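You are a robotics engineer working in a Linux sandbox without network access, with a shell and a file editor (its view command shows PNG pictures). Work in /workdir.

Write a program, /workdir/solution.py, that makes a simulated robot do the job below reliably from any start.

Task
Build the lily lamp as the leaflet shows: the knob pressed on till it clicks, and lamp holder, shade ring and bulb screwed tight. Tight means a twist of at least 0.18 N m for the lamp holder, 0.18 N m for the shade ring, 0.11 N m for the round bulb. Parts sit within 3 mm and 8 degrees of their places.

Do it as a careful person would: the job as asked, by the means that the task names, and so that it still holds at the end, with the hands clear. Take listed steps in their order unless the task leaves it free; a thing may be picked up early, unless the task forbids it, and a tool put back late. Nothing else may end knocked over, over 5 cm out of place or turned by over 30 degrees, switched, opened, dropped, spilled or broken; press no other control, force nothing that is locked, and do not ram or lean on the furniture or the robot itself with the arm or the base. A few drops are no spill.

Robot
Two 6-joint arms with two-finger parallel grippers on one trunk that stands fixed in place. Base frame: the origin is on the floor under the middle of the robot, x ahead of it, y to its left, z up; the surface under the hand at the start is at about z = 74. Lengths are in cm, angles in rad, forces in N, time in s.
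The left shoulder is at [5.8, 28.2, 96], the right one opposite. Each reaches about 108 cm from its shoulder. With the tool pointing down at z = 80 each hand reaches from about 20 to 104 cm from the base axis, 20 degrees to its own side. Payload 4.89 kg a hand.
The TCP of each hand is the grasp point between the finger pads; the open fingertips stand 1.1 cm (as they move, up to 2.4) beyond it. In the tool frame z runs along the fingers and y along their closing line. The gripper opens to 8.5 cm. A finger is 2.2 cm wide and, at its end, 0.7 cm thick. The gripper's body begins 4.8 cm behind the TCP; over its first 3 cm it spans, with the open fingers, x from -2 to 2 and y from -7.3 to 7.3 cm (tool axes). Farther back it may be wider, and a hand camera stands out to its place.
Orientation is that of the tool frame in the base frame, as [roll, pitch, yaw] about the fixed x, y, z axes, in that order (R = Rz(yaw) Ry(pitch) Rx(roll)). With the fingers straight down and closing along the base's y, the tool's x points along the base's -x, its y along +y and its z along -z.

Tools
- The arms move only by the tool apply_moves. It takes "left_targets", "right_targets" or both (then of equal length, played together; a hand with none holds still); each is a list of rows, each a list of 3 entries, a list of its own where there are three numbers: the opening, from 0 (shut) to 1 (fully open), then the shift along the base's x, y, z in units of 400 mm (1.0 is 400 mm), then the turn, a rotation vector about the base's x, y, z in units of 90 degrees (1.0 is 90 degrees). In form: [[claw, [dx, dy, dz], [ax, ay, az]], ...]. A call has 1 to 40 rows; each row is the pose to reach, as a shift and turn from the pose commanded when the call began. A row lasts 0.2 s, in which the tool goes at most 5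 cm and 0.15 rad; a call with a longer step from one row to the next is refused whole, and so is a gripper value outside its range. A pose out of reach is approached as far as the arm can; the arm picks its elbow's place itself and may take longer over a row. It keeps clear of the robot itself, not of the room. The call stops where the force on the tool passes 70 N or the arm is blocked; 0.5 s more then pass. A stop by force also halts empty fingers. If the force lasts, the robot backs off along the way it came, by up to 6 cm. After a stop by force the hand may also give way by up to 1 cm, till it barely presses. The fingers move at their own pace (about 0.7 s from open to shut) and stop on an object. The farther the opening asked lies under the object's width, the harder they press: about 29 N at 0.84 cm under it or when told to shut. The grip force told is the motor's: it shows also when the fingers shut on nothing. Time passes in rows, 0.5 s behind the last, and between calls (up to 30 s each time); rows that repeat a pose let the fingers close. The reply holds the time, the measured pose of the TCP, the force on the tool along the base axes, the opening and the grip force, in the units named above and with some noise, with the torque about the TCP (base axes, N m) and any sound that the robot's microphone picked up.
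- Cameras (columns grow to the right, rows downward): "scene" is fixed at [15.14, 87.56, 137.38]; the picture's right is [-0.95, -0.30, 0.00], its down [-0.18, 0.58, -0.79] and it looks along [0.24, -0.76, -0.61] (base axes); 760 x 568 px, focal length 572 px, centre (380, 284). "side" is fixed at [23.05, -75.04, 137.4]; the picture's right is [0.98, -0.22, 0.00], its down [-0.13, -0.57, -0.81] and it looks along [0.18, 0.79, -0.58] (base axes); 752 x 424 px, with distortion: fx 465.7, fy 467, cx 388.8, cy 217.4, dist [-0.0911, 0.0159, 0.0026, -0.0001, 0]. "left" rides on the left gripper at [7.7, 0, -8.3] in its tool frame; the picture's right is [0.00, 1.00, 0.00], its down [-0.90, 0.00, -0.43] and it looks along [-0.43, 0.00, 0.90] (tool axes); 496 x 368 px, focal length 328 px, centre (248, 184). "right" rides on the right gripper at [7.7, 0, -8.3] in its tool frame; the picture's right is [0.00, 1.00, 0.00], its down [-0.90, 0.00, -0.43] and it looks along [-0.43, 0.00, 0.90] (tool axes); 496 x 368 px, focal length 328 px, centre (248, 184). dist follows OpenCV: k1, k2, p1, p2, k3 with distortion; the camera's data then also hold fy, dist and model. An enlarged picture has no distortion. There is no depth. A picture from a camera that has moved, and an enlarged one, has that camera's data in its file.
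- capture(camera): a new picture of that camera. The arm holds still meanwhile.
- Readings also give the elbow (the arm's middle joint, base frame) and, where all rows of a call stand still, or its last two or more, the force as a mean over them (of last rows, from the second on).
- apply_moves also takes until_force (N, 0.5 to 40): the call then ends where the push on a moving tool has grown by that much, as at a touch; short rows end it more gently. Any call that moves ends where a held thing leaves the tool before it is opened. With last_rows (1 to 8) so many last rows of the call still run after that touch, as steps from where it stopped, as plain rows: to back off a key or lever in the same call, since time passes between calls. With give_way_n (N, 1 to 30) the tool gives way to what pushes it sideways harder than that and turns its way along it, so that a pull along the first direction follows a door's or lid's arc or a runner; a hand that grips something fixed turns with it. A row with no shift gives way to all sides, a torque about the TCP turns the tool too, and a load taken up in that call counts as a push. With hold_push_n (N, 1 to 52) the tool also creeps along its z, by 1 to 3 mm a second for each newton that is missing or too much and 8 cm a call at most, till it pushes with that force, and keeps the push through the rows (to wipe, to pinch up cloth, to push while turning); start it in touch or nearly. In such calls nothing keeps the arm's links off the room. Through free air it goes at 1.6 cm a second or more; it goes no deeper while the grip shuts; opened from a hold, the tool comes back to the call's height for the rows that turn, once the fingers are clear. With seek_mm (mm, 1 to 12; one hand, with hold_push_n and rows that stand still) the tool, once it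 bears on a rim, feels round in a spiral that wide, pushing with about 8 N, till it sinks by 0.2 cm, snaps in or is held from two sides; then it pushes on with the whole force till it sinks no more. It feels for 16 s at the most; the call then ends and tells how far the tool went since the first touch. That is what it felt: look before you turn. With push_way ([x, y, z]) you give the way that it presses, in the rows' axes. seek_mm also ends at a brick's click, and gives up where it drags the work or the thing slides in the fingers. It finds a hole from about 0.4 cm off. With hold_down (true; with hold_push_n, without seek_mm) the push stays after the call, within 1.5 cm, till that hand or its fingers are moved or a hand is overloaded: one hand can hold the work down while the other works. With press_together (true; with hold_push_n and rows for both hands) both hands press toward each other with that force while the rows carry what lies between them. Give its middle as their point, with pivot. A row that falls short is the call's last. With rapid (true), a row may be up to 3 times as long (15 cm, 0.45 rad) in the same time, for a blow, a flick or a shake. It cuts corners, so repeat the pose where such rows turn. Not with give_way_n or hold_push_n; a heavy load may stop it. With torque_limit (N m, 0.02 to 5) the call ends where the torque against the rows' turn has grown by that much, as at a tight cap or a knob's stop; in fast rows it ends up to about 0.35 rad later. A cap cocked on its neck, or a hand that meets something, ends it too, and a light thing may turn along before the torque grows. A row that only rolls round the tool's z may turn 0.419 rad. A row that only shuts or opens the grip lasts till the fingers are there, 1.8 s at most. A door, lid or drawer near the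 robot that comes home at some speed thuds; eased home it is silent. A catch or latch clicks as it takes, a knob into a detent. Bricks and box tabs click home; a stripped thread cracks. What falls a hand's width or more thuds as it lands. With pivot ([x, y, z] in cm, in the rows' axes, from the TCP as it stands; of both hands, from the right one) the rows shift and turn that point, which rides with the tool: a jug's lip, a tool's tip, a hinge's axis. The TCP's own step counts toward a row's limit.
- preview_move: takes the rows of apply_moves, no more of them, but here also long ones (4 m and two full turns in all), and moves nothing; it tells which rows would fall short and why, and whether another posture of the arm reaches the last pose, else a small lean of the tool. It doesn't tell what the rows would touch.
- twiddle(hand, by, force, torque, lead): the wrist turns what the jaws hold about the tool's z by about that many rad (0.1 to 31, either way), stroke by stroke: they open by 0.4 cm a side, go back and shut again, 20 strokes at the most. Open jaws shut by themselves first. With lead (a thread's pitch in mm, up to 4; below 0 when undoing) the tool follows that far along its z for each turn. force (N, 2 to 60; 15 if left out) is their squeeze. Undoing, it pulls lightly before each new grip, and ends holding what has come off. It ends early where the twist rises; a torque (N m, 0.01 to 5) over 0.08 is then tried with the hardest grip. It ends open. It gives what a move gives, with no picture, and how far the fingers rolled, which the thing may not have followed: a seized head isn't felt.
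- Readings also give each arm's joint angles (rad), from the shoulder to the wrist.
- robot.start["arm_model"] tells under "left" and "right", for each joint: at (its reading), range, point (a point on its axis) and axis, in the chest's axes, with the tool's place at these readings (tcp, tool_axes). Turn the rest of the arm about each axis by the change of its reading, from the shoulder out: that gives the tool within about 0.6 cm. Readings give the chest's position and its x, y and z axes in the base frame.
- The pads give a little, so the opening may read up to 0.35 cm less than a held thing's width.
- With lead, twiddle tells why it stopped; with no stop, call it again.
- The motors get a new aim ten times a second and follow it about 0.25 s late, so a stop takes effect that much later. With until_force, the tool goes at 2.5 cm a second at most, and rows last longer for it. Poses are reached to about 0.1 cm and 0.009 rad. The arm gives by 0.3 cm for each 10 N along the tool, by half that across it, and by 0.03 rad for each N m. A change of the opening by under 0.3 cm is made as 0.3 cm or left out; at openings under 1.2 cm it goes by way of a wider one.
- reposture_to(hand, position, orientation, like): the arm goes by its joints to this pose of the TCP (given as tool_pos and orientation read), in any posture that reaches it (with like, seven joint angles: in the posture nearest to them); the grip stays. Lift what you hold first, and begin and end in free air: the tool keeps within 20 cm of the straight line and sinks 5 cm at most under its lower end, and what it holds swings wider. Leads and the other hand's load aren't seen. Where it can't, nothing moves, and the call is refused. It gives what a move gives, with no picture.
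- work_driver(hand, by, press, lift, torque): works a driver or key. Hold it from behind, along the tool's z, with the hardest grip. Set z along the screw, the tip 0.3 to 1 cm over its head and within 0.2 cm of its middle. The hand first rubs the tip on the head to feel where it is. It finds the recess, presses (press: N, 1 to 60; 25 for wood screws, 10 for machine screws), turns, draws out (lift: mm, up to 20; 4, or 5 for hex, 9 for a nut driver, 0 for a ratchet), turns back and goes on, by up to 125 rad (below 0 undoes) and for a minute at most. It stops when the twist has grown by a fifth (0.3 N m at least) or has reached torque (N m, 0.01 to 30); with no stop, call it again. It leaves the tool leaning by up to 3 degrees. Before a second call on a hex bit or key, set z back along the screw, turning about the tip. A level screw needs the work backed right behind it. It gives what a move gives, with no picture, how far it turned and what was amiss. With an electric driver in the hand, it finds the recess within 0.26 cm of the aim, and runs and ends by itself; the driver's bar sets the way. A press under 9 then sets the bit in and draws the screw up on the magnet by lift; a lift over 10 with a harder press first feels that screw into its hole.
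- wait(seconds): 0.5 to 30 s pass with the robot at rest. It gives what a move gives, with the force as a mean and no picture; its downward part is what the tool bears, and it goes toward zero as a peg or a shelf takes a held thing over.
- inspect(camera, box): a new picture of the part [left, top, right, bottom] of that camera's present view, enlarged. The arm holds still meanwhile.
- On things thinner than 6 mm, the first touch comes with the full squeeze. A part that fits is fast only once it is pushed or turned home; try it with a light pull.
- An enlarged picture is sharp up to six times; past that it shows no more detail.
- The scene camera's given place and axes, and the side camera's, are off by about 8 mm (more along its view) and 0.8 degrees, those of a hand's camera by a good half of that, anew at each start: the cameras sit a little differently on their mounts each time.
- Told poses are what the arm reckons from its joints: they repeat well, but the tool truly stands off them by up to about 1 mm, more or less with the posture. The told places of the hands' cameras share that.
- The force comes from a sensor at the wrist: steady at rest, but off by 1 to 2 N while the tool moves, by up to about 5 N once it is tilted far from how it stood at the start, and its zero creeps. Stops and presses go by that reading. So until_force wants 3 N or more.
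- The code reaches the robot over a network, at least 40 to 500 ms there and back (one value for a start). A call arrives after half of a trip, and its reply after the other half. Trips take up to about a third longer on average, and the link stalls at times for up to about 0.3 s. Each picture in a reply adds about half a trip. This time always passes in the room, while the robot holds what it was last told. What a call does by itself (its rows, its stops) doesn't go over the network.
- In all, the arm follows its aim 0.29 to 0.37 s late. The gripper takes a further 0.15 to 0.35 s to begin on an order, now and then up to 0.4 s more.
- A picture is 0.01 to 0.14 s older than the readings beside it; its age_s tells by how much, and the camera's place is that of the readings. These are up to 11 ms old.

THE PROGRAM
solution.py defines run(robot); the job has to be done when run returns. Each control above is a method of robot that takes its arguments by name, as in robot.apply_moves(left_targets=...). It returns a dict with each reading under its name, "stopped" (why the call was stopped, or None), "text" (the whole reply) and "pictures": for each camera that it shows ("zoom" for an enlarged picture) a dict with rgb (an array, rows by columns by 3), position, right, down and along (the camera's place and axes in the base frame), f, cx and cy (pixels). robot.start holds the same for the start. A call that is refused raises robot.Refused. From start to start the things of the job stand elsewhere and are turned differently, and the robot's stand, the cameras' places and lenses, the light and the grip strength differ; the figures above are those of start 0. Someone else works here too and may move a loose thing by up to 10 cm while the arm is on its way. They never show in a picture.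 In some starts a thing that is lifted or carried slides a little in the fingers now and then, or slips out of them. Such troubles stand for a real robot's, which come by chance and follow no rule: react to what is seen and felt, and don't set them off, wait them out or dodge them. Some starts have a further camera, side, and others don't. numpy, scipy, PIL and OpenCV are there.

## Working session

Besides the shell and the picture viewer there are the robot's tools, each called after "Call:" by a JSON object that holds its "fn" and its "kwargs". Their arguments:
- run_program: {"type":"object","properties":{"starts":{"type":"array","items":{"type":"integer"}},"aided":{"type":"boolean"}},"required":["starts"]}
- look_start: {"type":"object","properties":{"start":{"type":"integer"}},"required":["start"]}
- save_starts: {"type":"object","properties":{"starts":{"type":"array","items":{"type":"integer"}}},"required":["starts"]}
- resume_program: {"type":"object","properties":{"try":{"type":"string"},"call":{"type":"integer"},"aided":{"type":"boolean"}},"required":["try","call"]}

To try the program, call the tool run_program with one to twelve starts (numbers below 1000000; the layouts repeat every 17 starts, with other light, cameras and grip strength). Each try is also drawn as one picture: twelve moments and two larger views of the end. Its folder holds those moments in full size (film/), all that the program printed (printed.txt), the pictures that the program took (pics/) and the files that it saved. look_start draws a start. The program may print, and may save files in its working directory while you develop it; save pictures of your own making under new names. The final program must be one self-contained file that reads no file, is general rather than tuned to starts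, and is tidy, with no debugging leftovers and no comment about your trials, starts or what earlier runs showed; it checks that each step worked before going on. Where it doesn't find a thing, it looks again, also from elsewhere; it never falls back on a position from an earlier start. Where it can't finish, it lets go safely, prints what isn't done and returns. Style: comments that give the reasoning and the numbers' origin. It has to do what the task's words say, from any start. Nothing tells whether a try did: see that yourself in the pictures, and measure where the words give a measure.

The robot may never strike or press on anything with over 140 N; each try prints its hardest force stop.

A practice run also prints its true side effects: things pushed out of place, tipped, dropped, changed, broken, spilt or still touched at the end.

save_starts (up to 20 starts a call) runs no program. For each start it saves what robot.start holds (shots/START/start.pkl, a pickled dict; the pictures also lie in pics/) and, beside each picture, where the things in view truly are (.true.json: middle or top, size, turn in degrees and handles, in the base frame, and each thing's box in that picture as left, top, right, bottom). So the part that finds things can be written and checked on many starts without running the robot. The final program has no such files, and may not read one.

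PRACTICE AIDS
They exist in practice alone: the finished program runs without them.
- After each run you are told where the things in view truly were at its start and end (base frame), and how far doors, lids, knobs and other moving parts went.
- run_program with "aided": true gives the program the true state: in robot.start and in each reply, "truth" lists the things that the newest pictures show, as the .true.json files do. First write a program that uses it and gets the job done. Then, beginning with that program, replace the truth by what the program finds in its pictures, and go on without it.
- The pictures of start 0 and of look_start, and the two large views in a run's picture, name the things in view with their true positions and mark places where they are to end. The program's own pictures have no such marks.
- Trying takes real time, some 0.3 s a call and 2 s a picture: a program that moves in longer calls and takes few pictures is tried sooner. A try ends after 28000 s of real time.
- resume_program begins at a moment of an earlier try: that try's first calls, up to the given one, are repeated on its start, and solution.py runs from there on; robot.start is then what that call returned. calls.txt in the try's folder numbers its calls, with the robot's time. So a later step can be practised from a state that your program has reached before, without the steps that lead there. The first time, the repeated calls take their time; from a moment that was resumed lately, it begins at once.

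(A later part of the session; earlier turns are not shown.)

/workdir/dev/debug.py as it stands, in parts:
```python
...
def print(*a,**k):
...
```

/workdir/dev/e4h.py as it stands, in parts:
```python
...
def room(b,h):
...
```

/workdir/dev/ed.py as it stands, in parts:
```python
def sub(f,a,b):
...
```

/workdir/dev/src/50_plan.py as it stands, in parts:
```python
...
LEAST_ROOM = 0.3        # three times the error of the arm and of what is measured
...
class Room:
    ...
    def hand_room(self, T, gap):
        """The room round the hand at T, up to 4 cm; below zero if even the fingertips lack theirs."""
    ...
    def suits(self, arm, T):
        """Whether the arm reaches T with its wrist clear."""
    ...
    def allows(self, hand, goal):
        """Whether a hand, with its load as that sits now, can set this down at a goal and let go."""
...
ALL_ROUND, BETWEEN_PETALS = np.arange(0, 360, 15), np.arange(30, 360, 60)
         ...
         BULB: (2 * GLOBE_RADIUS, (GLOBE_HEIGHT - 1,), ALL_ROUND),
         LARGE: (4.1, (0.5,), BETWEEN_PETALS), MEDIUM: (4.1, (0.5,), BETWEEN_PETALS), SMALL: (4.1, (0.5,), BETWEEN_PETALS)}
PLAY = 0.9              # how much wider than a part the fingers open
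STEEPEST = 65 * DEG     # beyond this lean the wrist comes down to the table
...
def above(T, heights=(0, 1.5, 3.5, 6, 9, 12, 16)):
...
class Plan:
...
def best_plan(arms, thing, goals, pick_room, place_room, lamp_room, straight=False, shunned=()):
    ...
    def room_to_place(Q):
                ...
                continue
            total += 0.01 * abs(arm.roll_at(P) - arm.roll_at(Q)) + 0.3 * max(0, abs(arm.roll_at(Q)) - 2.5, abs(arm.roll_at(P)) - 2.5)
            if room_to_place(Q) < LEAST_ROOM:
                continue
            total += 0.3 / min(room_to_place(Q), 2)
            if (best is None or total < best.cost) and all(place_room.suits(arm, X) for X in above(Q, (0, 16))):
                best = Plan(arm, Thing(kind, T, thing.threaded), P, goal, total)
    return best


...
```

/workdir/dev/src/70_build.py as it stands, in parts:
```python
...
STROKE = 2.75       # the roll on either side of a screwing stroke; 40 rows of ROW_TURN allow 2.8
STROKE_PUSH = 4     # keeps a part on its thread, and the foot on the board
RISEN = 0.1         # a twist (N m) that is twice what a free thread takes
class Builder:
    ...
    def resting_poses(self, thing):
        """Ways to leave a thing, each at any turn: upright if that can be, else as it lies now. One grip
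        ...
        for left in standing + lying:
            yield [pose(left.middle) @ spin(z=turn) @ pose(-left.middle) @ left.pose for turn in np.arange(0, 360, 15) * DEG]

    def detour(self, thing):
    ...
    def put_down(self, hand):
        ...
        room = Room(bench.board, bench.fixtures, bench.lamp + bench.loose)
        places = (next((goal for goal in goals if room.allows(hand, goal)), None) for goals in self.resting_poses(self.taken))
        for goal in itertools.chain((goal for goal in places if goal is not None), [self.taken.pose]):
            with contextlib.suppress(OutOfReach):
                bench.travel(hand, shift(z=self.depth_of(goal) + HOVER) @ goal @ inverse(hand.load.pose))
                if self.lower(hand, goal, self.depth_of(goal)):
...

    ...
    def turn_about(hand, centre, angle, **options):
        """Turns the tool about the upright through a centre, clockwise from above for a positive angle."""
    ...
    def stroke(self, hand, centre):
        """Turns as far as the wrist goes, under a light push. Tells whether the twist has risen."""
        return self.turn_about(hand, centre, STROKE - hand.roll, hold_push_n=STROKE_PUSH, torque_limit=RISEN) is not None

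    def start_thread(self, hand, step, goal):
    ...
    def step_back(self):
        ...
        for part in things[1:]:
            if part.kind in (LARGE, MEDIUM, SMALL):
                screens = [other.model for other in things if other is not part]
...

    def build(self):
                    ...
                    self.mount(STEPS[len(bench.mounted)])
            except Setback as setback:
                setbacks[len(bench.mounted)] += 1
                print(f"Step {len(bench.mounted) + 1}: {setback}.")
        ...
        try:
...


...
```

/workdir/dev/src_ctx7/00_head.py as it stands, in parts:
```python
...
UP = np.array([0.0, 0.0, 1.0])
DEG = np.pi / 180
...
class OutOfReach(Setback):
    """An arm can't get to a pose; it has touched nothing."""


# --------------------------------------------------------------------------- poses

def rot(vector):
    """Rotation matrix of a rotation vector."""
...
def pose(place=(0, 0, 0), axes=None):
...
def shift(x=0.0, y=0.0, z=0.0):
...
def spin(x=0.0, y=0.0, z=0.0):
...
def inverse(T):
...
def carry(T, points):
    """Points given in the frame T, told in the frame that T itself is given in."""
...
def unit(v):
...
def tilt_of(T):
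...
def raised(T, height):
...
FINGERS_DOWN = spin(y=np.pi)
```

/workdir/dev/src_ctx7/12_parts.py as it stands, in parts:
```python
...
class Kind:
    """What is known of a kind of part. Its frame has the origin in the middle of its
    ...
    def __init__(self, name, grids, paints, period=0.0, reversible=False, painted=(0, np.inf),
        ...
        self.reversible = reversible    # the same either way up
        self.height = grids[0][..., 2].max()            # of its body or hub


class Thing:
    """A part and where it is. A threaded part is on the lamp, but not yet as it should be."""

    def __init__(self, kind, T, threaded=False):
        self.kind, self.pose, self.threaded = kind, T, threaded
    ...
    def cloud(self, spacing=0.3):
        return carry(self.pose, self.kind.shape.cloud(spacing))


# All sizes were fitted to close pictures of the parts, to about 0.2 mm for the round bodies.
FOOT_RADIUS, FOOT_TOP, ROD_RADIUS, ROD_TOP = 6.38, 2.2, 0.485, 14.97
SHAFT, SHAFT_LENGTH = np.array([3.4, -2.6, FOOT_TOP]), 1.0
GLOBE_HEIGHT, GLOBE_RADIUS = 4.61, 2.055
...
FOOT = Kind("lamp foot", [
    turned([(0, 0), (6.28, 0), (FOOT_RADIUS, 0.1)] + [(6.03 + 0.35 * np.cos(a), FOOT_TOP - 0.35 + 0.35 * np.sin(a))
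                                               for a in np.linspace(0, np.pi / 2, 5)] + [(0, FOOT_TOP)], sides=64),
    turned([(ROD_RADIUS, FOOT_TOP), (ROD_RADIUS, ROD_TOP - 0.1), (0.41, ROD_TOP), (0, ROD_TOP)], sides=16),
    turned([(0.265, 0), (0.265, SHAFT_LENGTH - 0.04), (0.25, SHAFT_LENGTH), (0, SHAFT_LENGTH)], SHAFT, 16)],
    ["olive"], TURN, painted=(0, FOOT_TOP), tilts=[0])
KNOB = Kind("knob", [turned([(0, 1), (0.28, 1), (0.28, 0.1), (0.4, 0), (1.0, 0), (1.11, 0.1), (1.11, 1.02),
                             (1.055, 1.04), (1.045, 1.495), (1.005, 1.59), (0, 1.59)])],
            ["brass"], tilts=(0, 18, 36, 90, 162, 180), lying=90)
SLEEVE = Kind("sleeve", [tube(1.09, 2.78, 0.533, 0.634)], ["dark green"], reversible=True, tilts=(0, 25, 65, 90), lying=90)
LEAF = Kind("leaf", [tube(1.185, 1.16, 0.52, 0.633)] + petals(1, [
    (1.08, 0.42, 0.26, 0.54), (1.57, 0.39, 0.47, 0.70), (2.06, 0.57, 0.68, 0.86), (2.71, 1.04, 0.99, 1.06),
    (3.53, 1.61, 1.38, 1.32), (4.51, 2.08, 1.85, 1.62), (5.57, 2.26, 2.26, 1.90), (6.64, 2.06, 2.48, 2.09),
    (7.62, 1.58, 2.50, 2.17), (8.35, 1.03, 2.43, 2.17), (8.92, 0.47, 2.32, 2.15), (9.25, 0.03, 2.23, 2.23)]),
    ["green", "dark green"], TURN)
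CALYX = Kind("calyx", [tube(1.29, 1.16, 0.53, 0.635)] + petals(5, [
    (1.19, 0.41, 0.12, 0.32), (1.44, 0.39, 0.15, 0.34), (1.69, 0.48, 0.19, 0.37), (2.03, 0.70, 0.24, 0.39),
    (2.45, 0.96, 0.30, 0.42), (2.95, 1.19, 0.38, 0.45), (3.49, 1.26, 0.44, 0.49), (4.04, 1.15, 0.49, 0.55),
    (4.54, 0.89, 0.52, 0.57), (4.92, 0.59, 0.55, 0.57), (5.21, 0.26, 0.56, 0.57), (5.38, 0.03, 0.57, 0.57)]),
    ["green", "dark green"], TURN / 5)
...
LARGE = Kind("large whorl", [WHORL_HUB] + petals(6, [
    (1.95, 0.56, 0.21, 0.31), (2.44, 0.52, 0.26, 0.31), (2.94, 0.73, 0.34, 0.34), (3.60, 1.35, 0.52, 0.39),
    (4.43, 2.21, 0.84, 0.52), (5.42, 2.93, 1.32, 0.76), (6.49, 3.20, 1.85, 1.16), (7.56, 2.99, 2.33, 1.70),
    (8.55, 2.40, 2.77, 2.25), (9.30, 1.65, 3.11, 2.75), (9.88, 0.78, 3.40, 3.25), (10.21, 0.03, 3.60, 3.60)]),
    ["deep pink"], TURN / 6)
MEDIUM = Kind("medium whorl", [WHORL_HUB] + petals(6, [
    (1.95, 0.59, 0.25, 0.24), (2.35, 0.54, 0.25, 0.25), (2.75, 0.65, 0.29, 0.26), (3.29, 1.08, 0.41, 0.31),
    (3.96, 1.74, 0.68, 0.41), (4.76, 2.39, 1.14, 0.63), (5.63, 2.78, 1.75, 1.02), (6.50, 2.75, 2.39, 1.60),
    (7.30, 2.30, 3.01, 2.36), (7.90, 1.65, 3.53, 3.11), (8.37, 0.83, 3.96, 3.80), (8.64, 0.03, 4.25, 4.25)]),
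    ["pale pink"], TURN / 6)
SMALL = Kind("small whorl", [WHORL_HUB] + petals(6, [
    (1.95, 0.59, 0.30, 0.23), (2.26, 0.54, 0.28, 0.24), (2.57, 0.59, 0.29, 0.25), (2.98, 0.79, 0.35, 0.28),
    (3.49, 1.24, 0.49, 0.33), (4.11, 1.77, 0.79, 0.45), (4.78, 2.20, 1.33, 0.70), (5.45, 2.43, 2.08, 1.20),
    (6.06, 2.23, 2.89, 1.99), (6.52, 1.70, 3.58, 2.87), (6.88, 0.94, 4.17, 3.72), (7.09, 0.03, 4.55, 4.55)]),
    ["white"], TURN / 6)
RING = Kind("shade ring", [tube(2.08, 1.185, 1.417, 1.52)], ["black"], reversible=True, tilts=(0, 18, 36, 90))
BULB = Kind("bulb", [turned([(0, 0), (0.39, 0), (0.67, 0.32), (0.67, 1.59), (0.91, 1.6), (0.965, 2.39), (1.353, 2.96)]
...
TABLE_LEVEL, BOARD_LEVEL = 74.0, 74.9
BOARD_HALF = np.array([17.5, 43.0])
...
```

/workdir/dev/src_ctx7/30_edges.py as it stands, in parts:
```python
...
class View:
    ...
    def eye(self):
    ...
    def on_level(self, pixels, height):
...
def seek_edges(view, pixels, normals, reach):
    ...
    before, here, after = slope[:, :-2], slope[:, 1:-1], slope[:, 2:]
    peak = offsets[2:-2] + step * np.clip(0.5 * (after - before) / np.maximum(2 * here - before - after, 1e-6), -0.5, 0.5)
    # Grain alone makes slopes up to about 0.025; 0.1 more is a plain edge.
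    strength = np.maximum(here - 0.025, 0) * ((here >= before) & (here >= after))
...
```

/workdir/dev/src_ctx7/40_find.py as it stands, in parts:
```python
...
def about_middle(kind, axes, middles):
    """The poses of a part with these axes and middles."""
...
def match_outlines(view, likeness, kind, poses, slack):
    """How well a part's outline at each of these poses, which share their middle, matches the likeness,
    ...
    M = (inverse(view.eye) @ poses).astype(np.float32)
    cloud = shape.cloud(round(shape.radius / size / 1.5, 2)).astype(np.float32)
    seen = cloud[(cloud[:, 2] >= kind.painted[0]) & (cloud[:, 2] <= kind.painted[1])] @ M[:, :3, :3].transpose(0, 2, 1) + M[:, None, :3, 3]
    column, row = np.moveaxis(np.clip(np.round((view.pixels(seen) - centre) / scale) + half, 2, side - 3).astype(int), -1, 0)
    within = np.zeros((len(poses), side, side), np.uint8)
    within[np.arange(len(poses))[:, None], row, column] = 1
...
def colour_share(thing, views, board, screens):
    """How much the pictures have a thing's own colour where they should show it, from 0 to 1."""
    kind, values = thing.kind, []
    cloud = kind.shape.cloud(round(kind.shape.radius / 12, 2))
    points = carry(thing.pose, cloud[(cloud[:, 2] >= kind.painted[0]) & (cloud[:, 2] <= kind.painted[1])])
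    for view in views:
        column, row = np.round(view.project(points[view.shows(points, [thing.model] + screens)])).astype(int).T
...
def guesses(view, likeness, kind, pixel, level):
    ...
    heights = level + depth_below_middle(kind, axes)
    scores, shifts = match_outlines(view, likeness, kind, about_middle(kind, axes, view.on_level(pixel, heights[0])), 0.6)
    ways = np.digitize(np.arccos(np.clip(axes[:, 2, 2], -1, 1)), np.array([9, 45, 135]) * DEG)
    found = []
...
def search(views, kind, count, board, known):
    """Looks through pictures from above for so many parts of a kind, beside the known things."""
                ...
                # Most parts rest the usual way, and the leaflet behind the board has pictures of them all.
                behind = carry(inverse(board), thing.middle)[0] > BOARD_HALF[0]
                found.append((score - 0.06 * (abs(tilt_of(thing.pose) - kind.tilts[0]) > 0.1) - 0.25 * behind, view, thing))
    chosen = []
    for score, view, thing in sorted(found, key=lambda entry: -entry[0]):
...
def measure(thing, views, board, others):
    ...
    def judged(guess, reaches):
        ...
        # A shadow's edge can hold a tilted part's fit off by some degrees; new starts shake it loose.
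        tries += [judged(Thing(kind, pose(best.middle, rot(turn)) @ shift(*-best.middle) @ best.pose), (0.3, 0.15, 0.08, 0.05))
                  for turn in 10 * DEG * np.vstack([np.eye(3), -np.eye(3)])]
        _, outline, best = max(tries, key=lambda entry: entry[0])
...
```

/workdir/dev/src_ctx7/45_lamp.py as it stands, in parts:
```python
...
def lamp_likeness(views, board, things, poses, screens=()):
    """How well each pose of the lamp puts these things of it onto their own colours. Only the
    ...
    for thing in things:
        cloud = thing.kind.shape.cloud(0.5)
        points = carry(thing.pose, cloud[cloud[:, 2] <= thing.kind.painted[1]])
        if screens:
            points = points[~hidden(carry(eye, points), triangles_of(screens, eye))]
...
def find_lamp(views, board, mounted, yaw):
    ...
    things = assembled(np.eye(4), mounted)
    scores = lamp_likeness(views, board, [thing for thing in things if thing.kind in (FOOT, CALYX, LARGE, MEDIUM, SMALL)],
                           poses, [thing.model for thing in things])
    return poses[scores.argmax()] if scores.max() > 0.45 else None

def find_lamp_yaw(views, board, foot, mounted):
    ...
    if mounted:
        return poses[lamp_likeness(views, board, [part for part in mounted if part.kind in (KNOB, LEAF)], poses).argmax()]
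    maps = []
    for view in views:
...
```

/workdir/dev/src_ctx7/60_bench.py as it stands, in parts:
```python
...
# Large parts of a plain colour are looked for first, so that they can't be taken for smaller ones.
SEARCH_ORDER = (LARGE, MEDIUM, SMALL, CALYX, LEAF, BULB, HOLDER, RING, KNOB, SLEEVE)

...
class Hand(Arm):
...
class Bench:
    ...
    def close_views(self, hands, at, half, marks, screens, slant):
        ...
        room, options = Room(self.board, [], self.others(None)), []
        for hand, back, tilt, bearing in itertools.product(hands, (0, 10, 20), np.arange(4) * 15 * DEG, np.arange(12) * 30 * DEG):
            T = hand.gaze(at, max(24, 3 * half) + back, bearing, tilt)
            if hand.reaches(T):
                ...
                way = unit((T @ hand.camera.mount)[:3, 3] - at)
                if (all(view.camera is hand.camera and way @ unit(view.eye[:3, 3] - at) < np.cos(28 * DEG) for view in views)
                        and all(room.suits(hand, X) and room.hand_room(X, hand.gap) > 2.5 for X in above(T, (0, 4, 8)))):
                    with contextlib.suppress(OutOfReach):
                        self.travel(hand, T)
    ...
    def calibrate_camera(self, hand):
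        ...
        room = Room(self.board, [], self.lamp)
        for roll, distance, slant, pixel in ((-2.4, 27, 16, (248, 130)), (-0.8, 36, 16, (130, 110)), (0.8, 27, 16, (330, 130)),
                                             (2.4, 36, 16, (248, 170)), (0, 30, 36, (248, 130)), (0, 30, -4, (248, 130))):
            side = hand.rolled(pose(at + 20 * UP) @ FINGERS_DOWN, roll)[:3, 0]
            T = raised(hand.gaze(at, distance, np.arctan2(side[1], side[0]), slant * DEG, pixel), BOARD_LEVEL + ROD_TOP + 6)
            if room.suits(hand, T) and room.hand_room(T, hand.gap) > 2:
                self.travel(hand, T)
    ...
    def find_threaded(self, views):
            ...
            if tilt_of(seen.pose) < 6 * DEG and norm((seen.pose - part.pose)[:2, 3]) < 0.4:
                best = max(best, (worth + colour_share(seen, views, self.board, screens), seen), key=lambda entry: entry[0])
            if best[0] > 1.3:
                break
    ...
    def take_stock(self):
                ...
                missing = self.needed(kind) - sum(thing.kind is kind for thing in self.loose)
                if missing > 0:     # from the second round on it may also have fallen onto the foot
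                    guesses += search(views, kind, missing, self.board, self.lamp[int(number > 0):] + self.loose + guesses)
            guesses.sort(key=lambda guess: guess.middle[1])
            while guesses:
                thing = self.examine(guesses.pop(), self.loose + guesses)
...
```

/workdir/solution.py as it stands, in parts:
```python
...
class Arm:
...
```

```bash
cd /workdir; export OMP_NUM_THREADS=1; python - <<'E'
exec(open('/workdir/dev/ed.py').read())
sub('12_parts.py','''["dark green"], reversible=True, tilts=(0, 25, 65, 90), lying=90)''','''["dark green"],
              reversible=True, tilts=(0, 25, 65, 90), lying=90)''')
sub('12_parts.py','''    turned([(0, 0), (6.28, 0), (FOOT_RADIUS, 0.1)] + [(6.03 + 0.35 * np.cos(a), FOOT_TOP - 0.35 + 0.35 * np.sin(a))
                                               for a in np.linspace(0, np.pi / 2, 5)] + [(0, FOOT_TOP)], sides=64),
''','''    turned([(0, 0), (6.28, 0), (FOOT_RADIUS, 0.1)]
           + [(6.03 + 0.35 * np.cos(a), FOOT_TOP - 0.35 + 0.35 * np.sin(a)) for a in np.linspace(0, np.pi / 2, 5)]
           + [(0, FOOT_TOP)], sides=64),
''')
sub('12_parts.py','''        self.height = grids[0][..., 2].max()            # of its body or hub
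''','''        self.height = grids[0][..., 2].max()            # of its body or hub

    def coloured(self, spacing):
        """Points all over the surface that has the part's own colour."""
        cloud = self.shape.cloud(round(spacing, 2))
        return cloud[(cloud[:, 2] >= self.painted[0]) & (cloud[:, 2] <= self.painted[1])]
''')
sub('12_parts.py','''        return carry(self.pose, self.kind.shape.cloud(spacing))
''','''        return carry(self.pose, self.kind.shape.cloud(spacing))

    def swivelled(self, turn):
        """The same part, turned about its middle by a rotation vector."""
        return Thing(self.kind, pose(self.middle, rot(turn)) @ pose(-self.middle) @ self.pose)
''')
sub('30_edges.py','''    peak = offsets[2:-2] + step * np.clip(0.5 * (after - before) / np.maximum(2 * here - before - after, 1e-6), -0.5, 0.5)
''','''    vertex = 0.5 * (after - before) / np.maximum(2 * here - before - after, 1e-6)     # of a parabola through the three
    peak = offsets[2:-2] + step * np.clip(vertex, -0.5, 0.5)
''')
sub('40_find.py','''    cloud = shape.cloud(round(shape.radius / size / 1.5, 2)).astype(np.float32)
    seen = cloud[(cloud[:, 2] >= kind.painted[0]) & (cloud[:, 2] <= kind.painted[1])] @ M[:, :3, :3].transpose(0, 2, 1) + M[:, None, :3, 3]
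    column, row = np.moveaxis(np.clip(np.round((view.pixels(seen) - centre) / scale) + half, 2, side - 3).astype(int), -1, 0)
''','''    cloud = kind.coloured(shape.radius / size / 1.5).astype(np.float32)
    pixels = view.pixels(cloud @ M[:, :3, :3].transpose(0, 2, 1) + M[:, None, :3, 3])
    column, row = np.moveaxis(np.clip(np.round((pixels - centre) / scale) + half, 2, side - 3).astype(int), -1, 0)
''')
sub('40_find.py','''    cloud = kind.shape.cloud(round(kind.shape.radius / 12, 2))
    points = carry(thing.pose, cloud[(cloud[:, 2] >= kind.painted[0]) & (cloud[:, 2] <= kind.painted[1])])
''','''    points = carry(thing.pose, kind.coloured(kind.shape.radius / 12))
''')
sub('40_find.py','''    scores, shifts = match_outlines(view, likeness, kind, about_middle(kind, axes, view.on_level(pixel, heights[0])), 0.6)
''','''    poses = about_middle(kind, axes, view.on_level(pixel, heights[0]))
    scores, shifts = match_outlines(view, likeness, kind, poses, 0.6)
''')
sub('40_find.py','''                behind = carry(inverse(board), thing.middle)[0] > BOARD_HALF[0]
                found.append((score - 0.06 * (abs(tilt_of(thing.pose) - kind.tilts[0]) > 0.1) - 0.25 * behind, view, thing))
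''','''                unusual = abs(tilt_of(thing.pose) - kind.tilts[0]) > 0.1
                behind = carry(inverse(board), thing.middle)[0] > BOARD_HALF[0]
                found.append((score - 0.06 * unusual - 0.25 * behind, view, thing))
''')
sub('40_find.py','''        tries += [judged(Thing(kind, pose(best.middle, rot(turn)) @ shift(*-best.middle) @ best.pose), (0.3, 0.15, 0.08, 0.05))
''','''        tries += [judged(best.swivelled(turn), (0.3, 0.15, 0.08, 0.05))
''')
sub('45_lamp.py','''        cloud = thing.kind.shape.cloud(0.5)
        points = carry(thing.pose, cloud[cloud[:, 2] <= thing.kind.painted[1]])
''','''        points = carry(thing.pose, thing.kind.coloured(0.5))
''')
sub('45_lamp.py','''    scores = lamp_likeness(views, board, [thing for thing in things if thing.kind in (FOOT, CALYX, LARGE, MEDIUM, SMALL)],
                           poses, [thing.model for thing in things])
''','''    broad = [thing for thing in things if thing.kind in (FOOT, CALYX, *WHORLS)]
    scores = lamp_likeness(views, board, broad, poses, [thing.model for thing in things])
''')
sub('45_lamp.py','''        return poses[lamp_likeness(views, board, [part for part in mounted if part.kind in (KNOB, LEAF)], poses).argmax()]
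''','''        telling = [part for part in mounted if part.kind in (KNOB, LEAF)]
        return poses[lamp_likeness(views, board, telling, poses).argmax()]
''')
sub('12_parts.py','''RING = Kind(''','''WHORLS = LARGE, MEDIUM, SMALL
RING = Kind(''')
sub('50_plan.py','''         LARGE: (4.1, (0.5,), BETWEEN_PETALS), MEDIUM: (4.1, (0.5,), BETWEEN_PETALS), SMALL: (4.1, (0.5,), BETWEEN_PETALS)}
''','''         **dict.fromkeys(WHORLS, (4.1, (0.5,), BETWEEN_PETALS))}
''')
sub('50_plan.py','''            total += 0.01 * abs(arm.roll_at(P) - arm.roll_at(Q)) + 0.3 * max(0, abs(arm.roll_at(Q)) - 2.5, abs(arm.roll_at(P)) - 2.5)
            if room_to_place(Q) < LEAST_ROOM:
                continue
            total += 0.3 / min(room_to_place(Q), 2)
''','''            if room_to_place(Q) < LEAST_ROOM:
                continue
            rolls = np.array([arm.roll_at(P), arm.roll_at(Q)])      # near its stop the wrist has no play left
            total += 0.3 / min(room_to_place(Q), 2) + 0.01 * np.ptp(rolls) + 0.3 * max(0, np.abs(rolls).max() - 2.5)
''')
sub('60_bench.py','''        for hand, back, tilt, bearing in itertools.product(hands, (0, 10, 20), np.arange(4) * 15 * DEG, np.arange(12) * 30 * DEG):
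''','''        tilts, bearings = np.arange(0, 60, 15) * DEG, np.arange(0, 360, 30) * DEG
        for hand, back, tilt, bearing in itertools.product(hands, (0, 10, 20), tilts, bearings):
''')
sub('60_bench.py','''                if (all(view.camera is hand.camera and way @ unit(view.eye[:3, 3] - at) < np.cos(28 * DEG) for view in views)
                        and all(room.suits(hand, X) and room.hand_room(X, hand.gap) > 2.5 for X in above(T, (0, 4, 8)))):
''','''                if any(view.camera is not hand.camera or way @ unit(view.eye[:3, 3] - at) > np.cos(28 * DEG)
                       for view in views):
                    continue
                if all(room.suits(hand, X) and room.hand_room(X, hand.gap) > 2.5 for X in above(T, (0, 4, 8))):
''')
sub('60_bench.py','''        for roll, distance, slant, pixel in ((-2.4, 27, 16, (248, 130)), (-0.8, 36, 16, (130, 110)), (0.8, 27, 16, (330, 130)),
                                             (2.4, 36, 16, (248, 170)), (0, 30, 36, (248, 130)), (0, 30, -4, (248, 130))):
            side = hand.rolled(pose(at + 20 * UP) @ FINGERS_DOWN, roll)[:3, 0]
            T = raised(hand.gaze(at, distance, np.arctan2(side[1], side[0]), slant * DEG, pixel), BOARD_LEVEL + ROD_TOP + 6)
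''','''        looks = ((-2.4, 27, 16, (248, 130)), (-0.8, 36, 16, (130, 110)), (0.8, 27, 16, (330, 130)),
                 (2.4, 36, 16, (248, 170)), (0, 30, 36, (248, 130)), (0, 30, -4, (248, 130)))
        for roll, distance, slant, pixel in looks:
            side = hand.rolled(pose(at + 20 * UP) @ FINGERS_DOWN, roll)[:3, 0]
            T = hand.gaze(at, distance, np.arctan2(side[1], side[0]), slant * DEG, pixel)
            T = raised(T, BOARD_LEVEL + ROD_TOP + 6)
''')
sub('60_bench.py','''                best = max(best, (worth + colour_share(seen, views, self.board, screens), seen), key=lambda entry: entry[0])
''','''                worth += colour_share(seen, views, self.board, screens)
                best = max(best, (worth, seen), key=lambda entry: entry[0])
''')
sub('60_bench.py','''                if missing > 0:     # from the second round on it may also have fallen onto the foot
                    guesses += search(views, kind, missing, self.board, self.lamp[int(number > 0):] + self.loose + guesses)
''','''                if missing > 0:
                    lamp = self.lamp[int(number > 0):]      # from the second round on it is also sought on the foot
                    guesses += search(views, kind, missing, self.board, lamp + self.loose + guesses)
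''')
sub('60_bench.py','SEARCH_ORDER = (LARGE, MEDIUM, SMALL, CALYX,','SEARCH_ORDER = (*WHORLS, CALYX,')
sub('70_build.py','''            yield [pose(left.middle) @ spin(z=turn) @ pose(-left.middle) @ left.pose for turn in np.arange(0, 360, 15) * DEG]
''','''            yield [left.swivelled(turn * UP).pose for turn in np.arange(0, 360, 15) * DEG]
''')
sub('70_build.py','''        places = (next((goal for goal in goals if room.allows(hand, goal)), None) for goals in self.resting_poses(self.taken))
        for goal in itertools.chain((goal for goal in places if goal is not None), [self.taken.pose]):
''','''        places = (next((goal for goal in goals if room.allows(hand, goal)), None)
                  for goals in self.resting_poses(self.taken))
        for goal in itertools.chain((goal for goal in places if goal is not None), [self.taken.pose]):
''')
sub('70_build.py','''        return self.turn_about(hand, centre, STROKE - hand.roll, hold_push_n=STROKE_PUSH, torque_limit=RISEN) is not None
''','''        return bool(self.turn_about(hand, centre, STROKE - hand.roll, hold_push_n=STROKE_PUSH, torque_limit=RISEN))
''')
sub('70_build.py','if part.kind in (LARGE, MEDIUM, SMALL):','if part.kind in WHORLS:')
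sub('70_build.py','''            except Setback as setback:
                setbacks[len''','''            except MISHAPS as setback:
                setbacks[len''')
sub('70_build.py','''        except Setback as setback:
            print(f"While''','''        except MISHAPS as setback:
            print(f"While''')
sub('00_head.py','''    """An arm can't get to a pose; it has touched nothing."""
''','''    """An arm can't get to a pose; it has touched nothing."""


# Pictures that show nothing of what they should can leave a fit without data; numpy then raises a ValueError.
MISHAPS = Setback, ValueError
''')
E
python dev/mk.py final; awk 'length>120{print FILENAME":"FNR": "$0}' dev/src/*.py; python - <<'E'
import ast,re,collections
s=open('/workdir/solution.py').read(); t=ast.parse(s)
names=[n.name for n in ast.walk(t) if isinstance(n,(ast.FunctionDef,ast.ClassDef))]+[x.id for n in t.body if isinstance(n,ast.Assign) for tg in n.targets for x in ast.walk(tg) if isinstance(x,ast.Name)]
print([n for n in set(names) if len(re.findall(r'\b'+n+r'\b',s))<2])
E
python dev/dry.py 160 162
```

```text
['run']
160 [44.   6.1] -90 ok [] 32s
161 [74.   7.7] -90 ok ['aside shade ring'] 29s
```

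Call:
{"fn": "run_program", "kwargs": {"starts": [61,62,63,64,65,66,67]}}

```text
start 61: the program ran to its end; ended at 2101 s after 799 calls; force stops 0; side effects: none; picture: runs/028_start61/film.png
truly, at the start (base frame, cm): lamp foot middle [49.0, 8.3, 82.4], turned -90.0 degrees; stem sleeve middle [25.4, 25.1, 75.1], turned 75.0 degrees; stem leaf middle [35.0, 43.6, 76.2], turned 114.0 degrees; stem sleeve middle [37.8, 9.7, 76.3], turned 3.0 degrees; stem leaf middle [30.8, 33.8, 76.2], turned 177.0 degrees; stem sleeve middle [26.3, 7.2, 75.1], turned 92.0 degrees; green star calyx middle [56.5, 21.3, 75.5], turned -90.0 degrees; large petal whorl middle [51.0, 39.8, 76.8], turned -90.0 degrees; medium petal whorl middle [53.0, -10.2, 77.1], turned -90.0 degrees; small petal whorl middle [43.0, -26.2, 77.3], turned -90.0 degrees; lamp holder middle [40.4, -9.5, 77.3], turned 78.0 degrees; shade ring middle [30.5, -18.8, 75.5], turned -153.0 degrees; round bulb middle [32.4, -26.9, 76.5], turned -19.0 degrees; dimmer knob middle [38.2, 18.4, 75.7], turned -175.0 degrees; lily lamp leaflet middle [75.4, 20.3, 87.3], turned -89.0 degrees; red plug middle [67.6, -40.9, 74.7], turned -90.0 degrees
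truly, at the end (base frame, cm): lamp foot middle [49.0, 8.4, 82.4], turned -91.0 degrees; stem sleeve middle [49.0, 8.3, 82.5], turned 177.0 degrees; stem leaf middle [50.3, 4.6, 85.2], turned -70.0 degrees; stem sleeve middle [49.0, 8.4, 78.5], turned -62.0 degrees; stem leaf middle [47.6, 12.2, 81.2], turned 110.0 degrees; stem sleeve middle [49.0, 8.3, 86.5], turned 15.0 degrees; green star calyx middle [49.0, 7.9, 88.5], turned -90.0 degrees; large petal whorl middle [48.9, 8.4, 91.5], turned -151.0 degrees; medium petal whorl middle [49.0, 8.3, 93.1], turned -61.0 degrees; small petal whorl middle [49.1, 8.4, 94.5], turned -32.0 degrees; lamp holder middle [49.0, 8.4, 91.5], turned -166.0 degrees; shade ring middle [49.0, 8.4, 93.9], turned -74.0 degrees; round bulb middle [49.0, 8.4, 95.7], turned -155.0 degrees; dimmer knob middle [46.3, 5.0, 77.9], turned 171.0 degrees; white lead middle [56.7, -59.5, 74.3]; red lead middle [56.7, -44.5, 74.3]
Step 2: the fingers didn't get the sleeve.
Step 5: the leaf doesn't sit right.
Step 11: the small whorl doesn't sit right.
The lamp is built.

start 62: the program ran to its end; ended at 1588 s after 613 calls; force stops 0; side effects: none; picture: runs/028_start62/film.png
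truly, at the start (base frame, cm): lamp foot middle [44.2, -0.1, 82.4], turned -3.0 degrees; stem sleeve middle [38.0, 9.6, 76.3], turned 134.0 degrees; stem leaf middle [31.6, 40.1, 76.2], turned 85.0 degrees; stem sleeve middle [40.5, -15.0, 76.3], turned -6.0 degrees; stem leaf middle [32.5, 24.4, 76.2], turned -90.0 degrees; stem sleeve middle [33.1, 5.1, 76.3], turned 162.0 degrees; green star calyx middle [56.5, 13.0, 75.5], turned -90.0 degrees; large petal whorl middle [51.0, 31.5, 76.8], turned -90.0 degrees; medium petal whorl middle [53.0, -18.5, 77.1], turned -90.0 degrees; small petal whorl middle [38.7, -36.4, 77.3], turned -13.0 degrees; lamp holder middle [28.8, -4.3, 77.3], turned 133.0 degrees; shade ring middle [29.0, -12.4, 75.5], turned 51.0 degrees; round bulb middle [51.1, -34.1, 76.5], turned -167.0 degrees; dimmer knob middle [27.4, 8.9, 75.2], turned 162.0 degrees; red lead middle [56.7, -54.5, 74.3]; red plug middle [67.6, -50.9, 74.7], turned -90.0 degrees
truly, at the end (base frame, cm): lamp foot middle [44.2, -0.1, 82.4], turned -4.0 degrees; stem sleeve middle [44.3, -0.1, 86.5], turned 130.0 degrees; stem leaf middle [40.3, -1.3, 81.2], turned -163.0 degrees; stem sleeve middle [44.2, -0.1, 82.5], turned 2.0 degrees; stem leaf middle [48.1, 1.0, 85.2], turned 15.0 degrees; stem sleeve middle [44.3, -0.1, 78.5], turned 155.0 degrees; green star calyx middle [44.3, -0.5, 88.5], turned -77.0 degrees; large petal whorl middle [44.2, -0.2, 91.6], turned -125.0 degrees; medium petal whorl middle [44.3, -0.1, 93.1], turned -95.0 degrees; small petal whorl middle [44.3, -0.1, 94.5], turned 55.0 degrees; lamp holder middle [44.2, -0.1, 91.5], turned -58.0 degrees; shade ring middle [44.2, -0.1, 93.9], turned 17.0 degrees; round bulb middle [44.2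, -0.1, 95.7], turned 147.0 degrees; dimmer knob middle [47.4, -2.9, 77.9], turned -171.0 degrees; red lead middle [56.7, -54.5, 74.3]; white lead middle [56.7, -69.5, 74.3]
The lamp is built.

start 63: the program ran to its end; ended at 1921 s after 679 calls; force stops 0; side effects: none; picture: runs/028_start63/film.png
truly, at the start (base frame, cm): lamp foot middle [53.6, 11.0, 82.4], turned -90.0 degrees; stem sleeve middle [31.0, 8.2, 75.1], turned -93.0 degrees; stem leaf middle [39.0, 54.4, 75.1], turned -167.0 degrees; stem sleeve middle [52.1, 24.5, 76.3], turned 66.0 degrees; stem leaf middle [33.6, 19.7, 76.2], turned -81.0 degrees; stem sleeve middle [41.3, 14.8, 76.3], turned -71.0 degrees; green star calyx middle [61.0, 24.0, 75.5], turned -90.0 degrees; large petal whorl middle [55.4, 42.5, 76.8], turned -90.0 degrees; medium petal whorl middle [57.7, -7.5, 77.1], turned -90.0 degrees; small petal whorl middle [44.4, -32.8, 77.2], turned 22.0 degrees; lamp holder middle [41.5, 22.3, 77.3], turned -103.0 degrees; shade ring middle [41.2, 4.7, 75.5], turned -33.0 degrees; round bulb middle [39.1, -19.5, 76.5], turned 36.0 degrees; dimmer knob middle [42.9, 29.2, 75.7], turned 27.0 degrees; lamp work board middle [50.6, 11.0, 75.2], turned -90.0 degrees; lily lamp leaflet middle [82.2, 12.6, 87.3], turned -98.0 degrees
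truly, at the end (base frame, cm): lamp foot middle [53.6, 11.0, 82.4], turned -90.0 degrees; stem sleeve middle [31.0, 8.2, 75.1], turned -93.0 degrees; stem leaf middle [52.1, 14.7, 81.2], turned 112.0 degrees; stem sleeve middle [53.6, 11.0, 78.5], turned 53.0 degrees; stem leaf middle [56.4, 7.9, 88.6], turned -36.0 degrees; stem sleeve middle [53.6, 11.0, 82.5], turned -72.0 degrees; green star calyx middle [61.0, 24.0, 75.5], turned -90.0 degrees; large petal whorl middle [55.4, 42.5, 76.8], turned -90.0 degrees; medium petal whorl middle [57.7, -7.5, 77.1], turned -90.0 degrees; small petal whorl middle [44.4, -32.8, 77.2], turned 22.0 degrees; lamp holder middle [41.5, 22.3, 77.3], turned -103.0 degrees; shade ring middle [41.2, 4.7, 75.5], turned -33.0 degrees; round bulb middle [39.1, -19.5, 76.5], turned 36.0 degrees; dimmer knob middle [51.0, 7.6, 77.9], turned -3.0 degrees; white lead middle [61.7, -59.5, 74.3]; red lead middle [61.7, -44.5, 74.3]
Step 5: the leaf isn't on the lamp.
Step 5: the leaf isn't to be seen.
Step 5: the leaf can't be taken as it lies.
Step 5: the leaf isn't to be seen.
Step 5: the leaf isn't to be seen.
Not done: leaf, sleeve, calyx, lamp holder, large whorl, medium whorl, small whorl, shade ring, bulb.

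start 64: the program ran to its end; ended at 1770 s after 691 calls; force stops 0; side effects: none; picture: runs/028_start64/film.png
truly, at the start (base frame, cm): lamp foot middle [44.0, 5.0, 82.4], turned -90.0 degrees; stem sleeve middle [25.4, 9.9, 76.3], turned 24.0 degrees; stem leaf middle [29.0, 43.9, 76.2], turned 126.0 degrees; stem sleeve middle [42.4, 22.4, 76.3], turned -153.0 degrees; stem leaf middle [25.3, 25.2, 75.8], turned -3.0 degrees; stem sleeve middle [30.2, 34.6, 76.3], turned -101.0 degrees; green star calyx middle [51.5, 18.0, 75.5], turned -90.0 degrees; large petal whorl middle [46.0, 36.5, 76.8], turned -90.0 degrees; medium petal whorl middle [48.0, -13.5, 77.1], turned -90.0 degrees; small petal whorl middle [44.5, -32.7, 77.3], turned -2.0 degrees; lamp holder middle [31.3, -10.2, 77.3], turned 93.0 degrees; shade ring middle [24.2, -26.7, 75.5], turned 27.0 degrees; round bulb middle [26.9, -3.8, 76.5], turned -17.0 degrees; dimmer knob middle [37.6, -6.0, 75.7], turned 176.0 degrees; lily lamp leaflet middle [69.8, 3.2, 87.3], turned -89.0 degrees; lamp work board middle [41.0, 5.0, 75.2], turned -90.0 degrees
truly, at the end (base frame, cm): lamp foot middle [44.0, 5.1, 82.4], turned -91.0 degrees; stem sleeve middle [44.0, 5.0, 78.5], turned 21.0 degrees; stem leaf middle [45.4, 1.2, 85.2], turned -70.0 degrees; stem sleeve middle [44.0, 5.1, 82.5], turned -157.0 degrees; stem leaf middle [42.5, 8.8, 81.2], turned 111.0 degrees; stem sleeve middle [44.0, 5.1, 86.5], turned -121.0 degrees; green star calyx middle [44.0, 4.5, 88.5], turned -90.0 degrees; large petal whorl middle [44.0, 5.1, 91.5], turned -153.0 degrees; medium petal whorl middle [44.0, 5.0, 93.1], turned -64.0 degrees; small petal whorl middle [44.0, 5.0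, 94.5], turned 24.0 degrees; lamp holder middle [44.0, 5.1, 91.5], turned -91.0 degrees; shade ring middle [44.0, 5.1, 93.9], turned -24.0 degrees; round bulb middle [44.0, 5.1, 95.7], turned -64.0 degrees; dimmer knob middle [41.4, 1.7, 77.9], turned 132.0 degrees; white lead middle [51.7, -64.5, 74.3]; red lead middle [51.7, -49.5, 74.3]
Step 3: the hand touched something on its way to the leaf.
The lamp is built.

start 65: the program ran to its end; ended at 1841 s after 715 calls; force stops 0; side effects: none; picture: runs/028_start65/film.png
truly, at the start (base frame, cm): lamp foot middle [49.0, 10.0, 82.4], turned -90.0 degrees; stem sleeve middle [26.0, 7.0, 75.1], turned 96.0 degrees; stem leaf middle [32.5, 46.5, 76.2], turned -90.0 degrees; stem sleeve middle [28.7, -4.2, 76.3], turned 7.0 degrees; stem leaf middle [31.8, 33.1, 76.2], turned 136.0 degrees; stem sleeve middle [38.5, 46.6, 76.3], turned -106.0 degrees; green star calyx middle [56.5, 23.0, 75.5], turned -90.0 degrees; large petal whorl middle [51.0, 41.5, 76.8], turned -90.0 degrees; medium petal whorl middle [53.0, -8.5, 77.1], turned -90.0 degrees; small petal whorl middle [35.7, -26.0, 77.3], turned -171.0 degrees; lamp holder middle [28.8, 18.2, 77.3], turned 104.0 degrees; shade ring middle [27.5, -12.6, 75.2], turned 159.0 degrees; round bulb middle [51.8, -27.0, 76.5], turned -147.0 degrees; dimmer knob middle [37.4, 5.9, 75.7], turned 89.0 degrees; lamp work board middle [46.0, 10.0, 75.2], turned -90.0 degrees; lily lamp leaflet middle [75.5, 4.0, 87.3], turned -93.0 degrees
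truly, at the end (base frame, cm): lamp foot middle [49.0, 10.0, 82.4], turned -91.0 degrees; stem sleeve middle [49.0, 10.0, 86.5], turned 161.0 degrees; stem leaf middle [50.4, 6.2, 85.2], turned -71.0 degrees; stem sleeve middle [49.0, 10.0, 78.5], turned 5.0 degrees; stem leaf middle [47.6, 13.7, 81.2], turned 110.0 degrees; stem sleeve middle [49.0, 10.0, 82.5], turned -139.0 degrees; green star calyx middle [49.0, 9.5, 88.5], turned -90.0 degrees; large petal whorl middle [49.0, 10.0, 91.5], turned -152.0 degrees; medium petal whorl middle [49.0, 9.9, 93.1], turned -62.0 degrees; small petal whorl middle [49.1, 9.9, 94.5], turned -153.0 degrees; lamp holder middle [49.0, 10.0, 91.5], turned 129.0 degrees; shade ring middle [49.0, 10.0, 93.9], turned -72.0 degrees; round bulb middle [49.0, 10.0, 95.7], turned 91.0 degrees; dimmer knob middle [46.4, 6.6, 77.9], turned 85.0 degrees; white lead middle [56.7, -59.5, 74.3]; red lead middle [56.7, -44.5, 74.3]
Step 1: the fingers didn't get the knob.
The lamp is built.

start 66: the program ran to its end; ended at 1673 s after 637 calls; force stops 0; side effects: none; picture: runs/028_start66/film.png
truly, at the start (base frame, cm): lamp foot middle [44.0, 10.0, 82.4], turned -90.0 degrees; stem sleeve middle [33.6, 19.8, 76.3], turned -162.0 degrees; stem leaf middle [27.1, 49.8, 76.2], turned 45.0 degrees; stem sleeve middle [24.0, 7.3, 76.3], turned 154.0 degrees; stem leaf middle [28.2, 33.2, 76.2], turned 127.0 degrees; stem sleeve middle [30.7, 8.3, 76.3], turned 11.0 degrees; green star calyx middle [51.5, 23.0, 75.5], turned -90.0 degrees; large petal whorl middle [46.0, 41.5, 76.8], turned -90.0 degrees; medium petal whorl middle [48.0, -8.5, 77.1], turned -90.0 degrees; small petal whorl middle [44.1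, -26.9, 77.3], turned -172.0 degrees; lamp holder middle [25.9, 13.2, 77.3], turned 171.0 degrees; shade ring middle [22.6, -17.6, 75.2], turned 76.0 degrees; round bulb middle [28.9, -23.9, 76.5], turned -120.0 degrees; dimmer knob middle [35.7, -5.1, 75.7], turned -14.0 degrees; red plug middle [62.6, -40.9, 74.7], turned -90.0 degrees; red plug middle [62.6, -48.1, 74.7], turned -90.0 degrees
truly, at the end (base frame, cm): lamp foot middle [44.1, 10.0, 82.4], turned -91.0 degrees; stem sleeve middle [44.1, 10.0, 78.5], turned -169.0 degrees; stem leaf middle [45.4, 6.2, 85.2], turned -71.0 degrees; stem sleeve middle [44.0, 10.0, 86.5], turned 130.0 degrees; stem leaf middle [42.7, 13.8, 81.2], turned 110.0 degrees; stem sleeve middle [44.1, 10.0, 82.5], turned 23.0 degrees; green star calyx middle [44.0, 9.5, 88.5], turned -91.0 degrees; large petal whorl middle [44.0, 10.1, 91.5], turned -152.0 degrees; medium petal whorl middle [44.0, 10.1, 93.1], turned -63.0 degrees; small petal whorl middle [44.0, 10.0, 94.5], turned -154.0 degrees; lamp holder middle [44.1, 10.0, 91.5], turned -73.0 degrees; shade ring middle [44.1, 10.0, 93.9], turned 49.0 degrees; round bulb middle [44.1, 10.0, 95.7], turned 99.0 degrees; dimmer knob middle [41.4, 6.7, 77.9], turned -14.0 degrees; white lead middle [51.7, -59.5, 74.3]; red lead middle [51.7, -44.5, 74.3]
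The lamp is built.

start 67: the program ran to its end; ended at 1738 s after 686 calls; force stops 0; side effects: none; picture: runs/028_start67/film.png
truly, at the start (base frame, cm): lamp foot middle [48.8, 4.9, 82.4], turned -90.0 degrees; stem sleeve middle [46.9, 23.3, 76.3], turned 63.0 degrees; stem leaf middle [30.5, 37.5, 76.2], turned -70.0 degrees; stem sleeve middle [40.4, 16.2, 76.3], turned 17.0 degrees; stem leaf middle [29.2, 26.1, 76.2], turned -166.0 degrees; stem sleeve middle [39.4, -4.7, 76.3], turned 29.0 degrees; green star calyx middle [56.2, 17.9, 75.5], turned -90.0 degrees; large petal whorl middle [50.6, 36.4, 76.8], turned -90.0 degrees; medium petal whorl middle [52.8, -13.6, 77.1], turned -90.0 degrees; small petal whorl middle [50.0, -34.2, 77.3], turned -81.0 degrees; lamp holder middle [33.8, -3.3, 77.3], turned 169.0 degrees; shade ring middle [31.5, -28.8, 75.5], turned 43.0 degrees; round bulb middle [27.5, 10.4, 76.1], turned -158.0 degrees; dimmer knob middle [36.7, 3.8, 75.7], turned 144.0 degrees; lily lamp leaflet middle [75.6, -0.2, 87.3], turned -93.0 degrees; red plug middle [67.6, -45.9, 74.7], turned -90.0 degrees
truly, at the end (base frame, cm): lamp foot middle [48.9, 4.9, 82.4], turned -91.0 degrees; stem sleeve middle [48.9, 4.9, 86.5], turned 44.0 degrees; stem leaf middle [50.4, 1.1, 85.2], turned -70.0 degrees; stem sleeve middle [48.9, 4.9, 78.5], turned -3.0 degrees; stem leaf middle [47.5, 8.7, 81.2], turned 110.0 degrees; stem sleeve middle [48.9, 4.9, 82.5], turned 28.0 degrees; green star calyx middle [49.0, 4.4, 88.5], turned -90.0 degrees; large petal whorl middle [48.9, 4.9, 91.5], turned -151.0 degrees; medium petal whorl middle [48.9, 5.0, 93.1], turned -61.0 degrees; small petal whorl middle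 [49.0, 4.9, 94.5], turned -37.0 degrees; lamp holder middle [48.9, 4.9, 91.5], turned 12.0 degrees; shade ring middle [48.9, 4.9, 93.9], turned 104.0 degrees; round bulb middle [48.9, 4.9, 95.7], turned 31.0 degrees; dimmer knob middle [46.3, 1.6, 77.9], turned 142.0 degrees; white lead middle [56.7, -64.5, 74.3]; red lead middle [56.7, -49.5, 74.3]
Step 3: the fingers didn't get the leaf.
The lamp is built.
```

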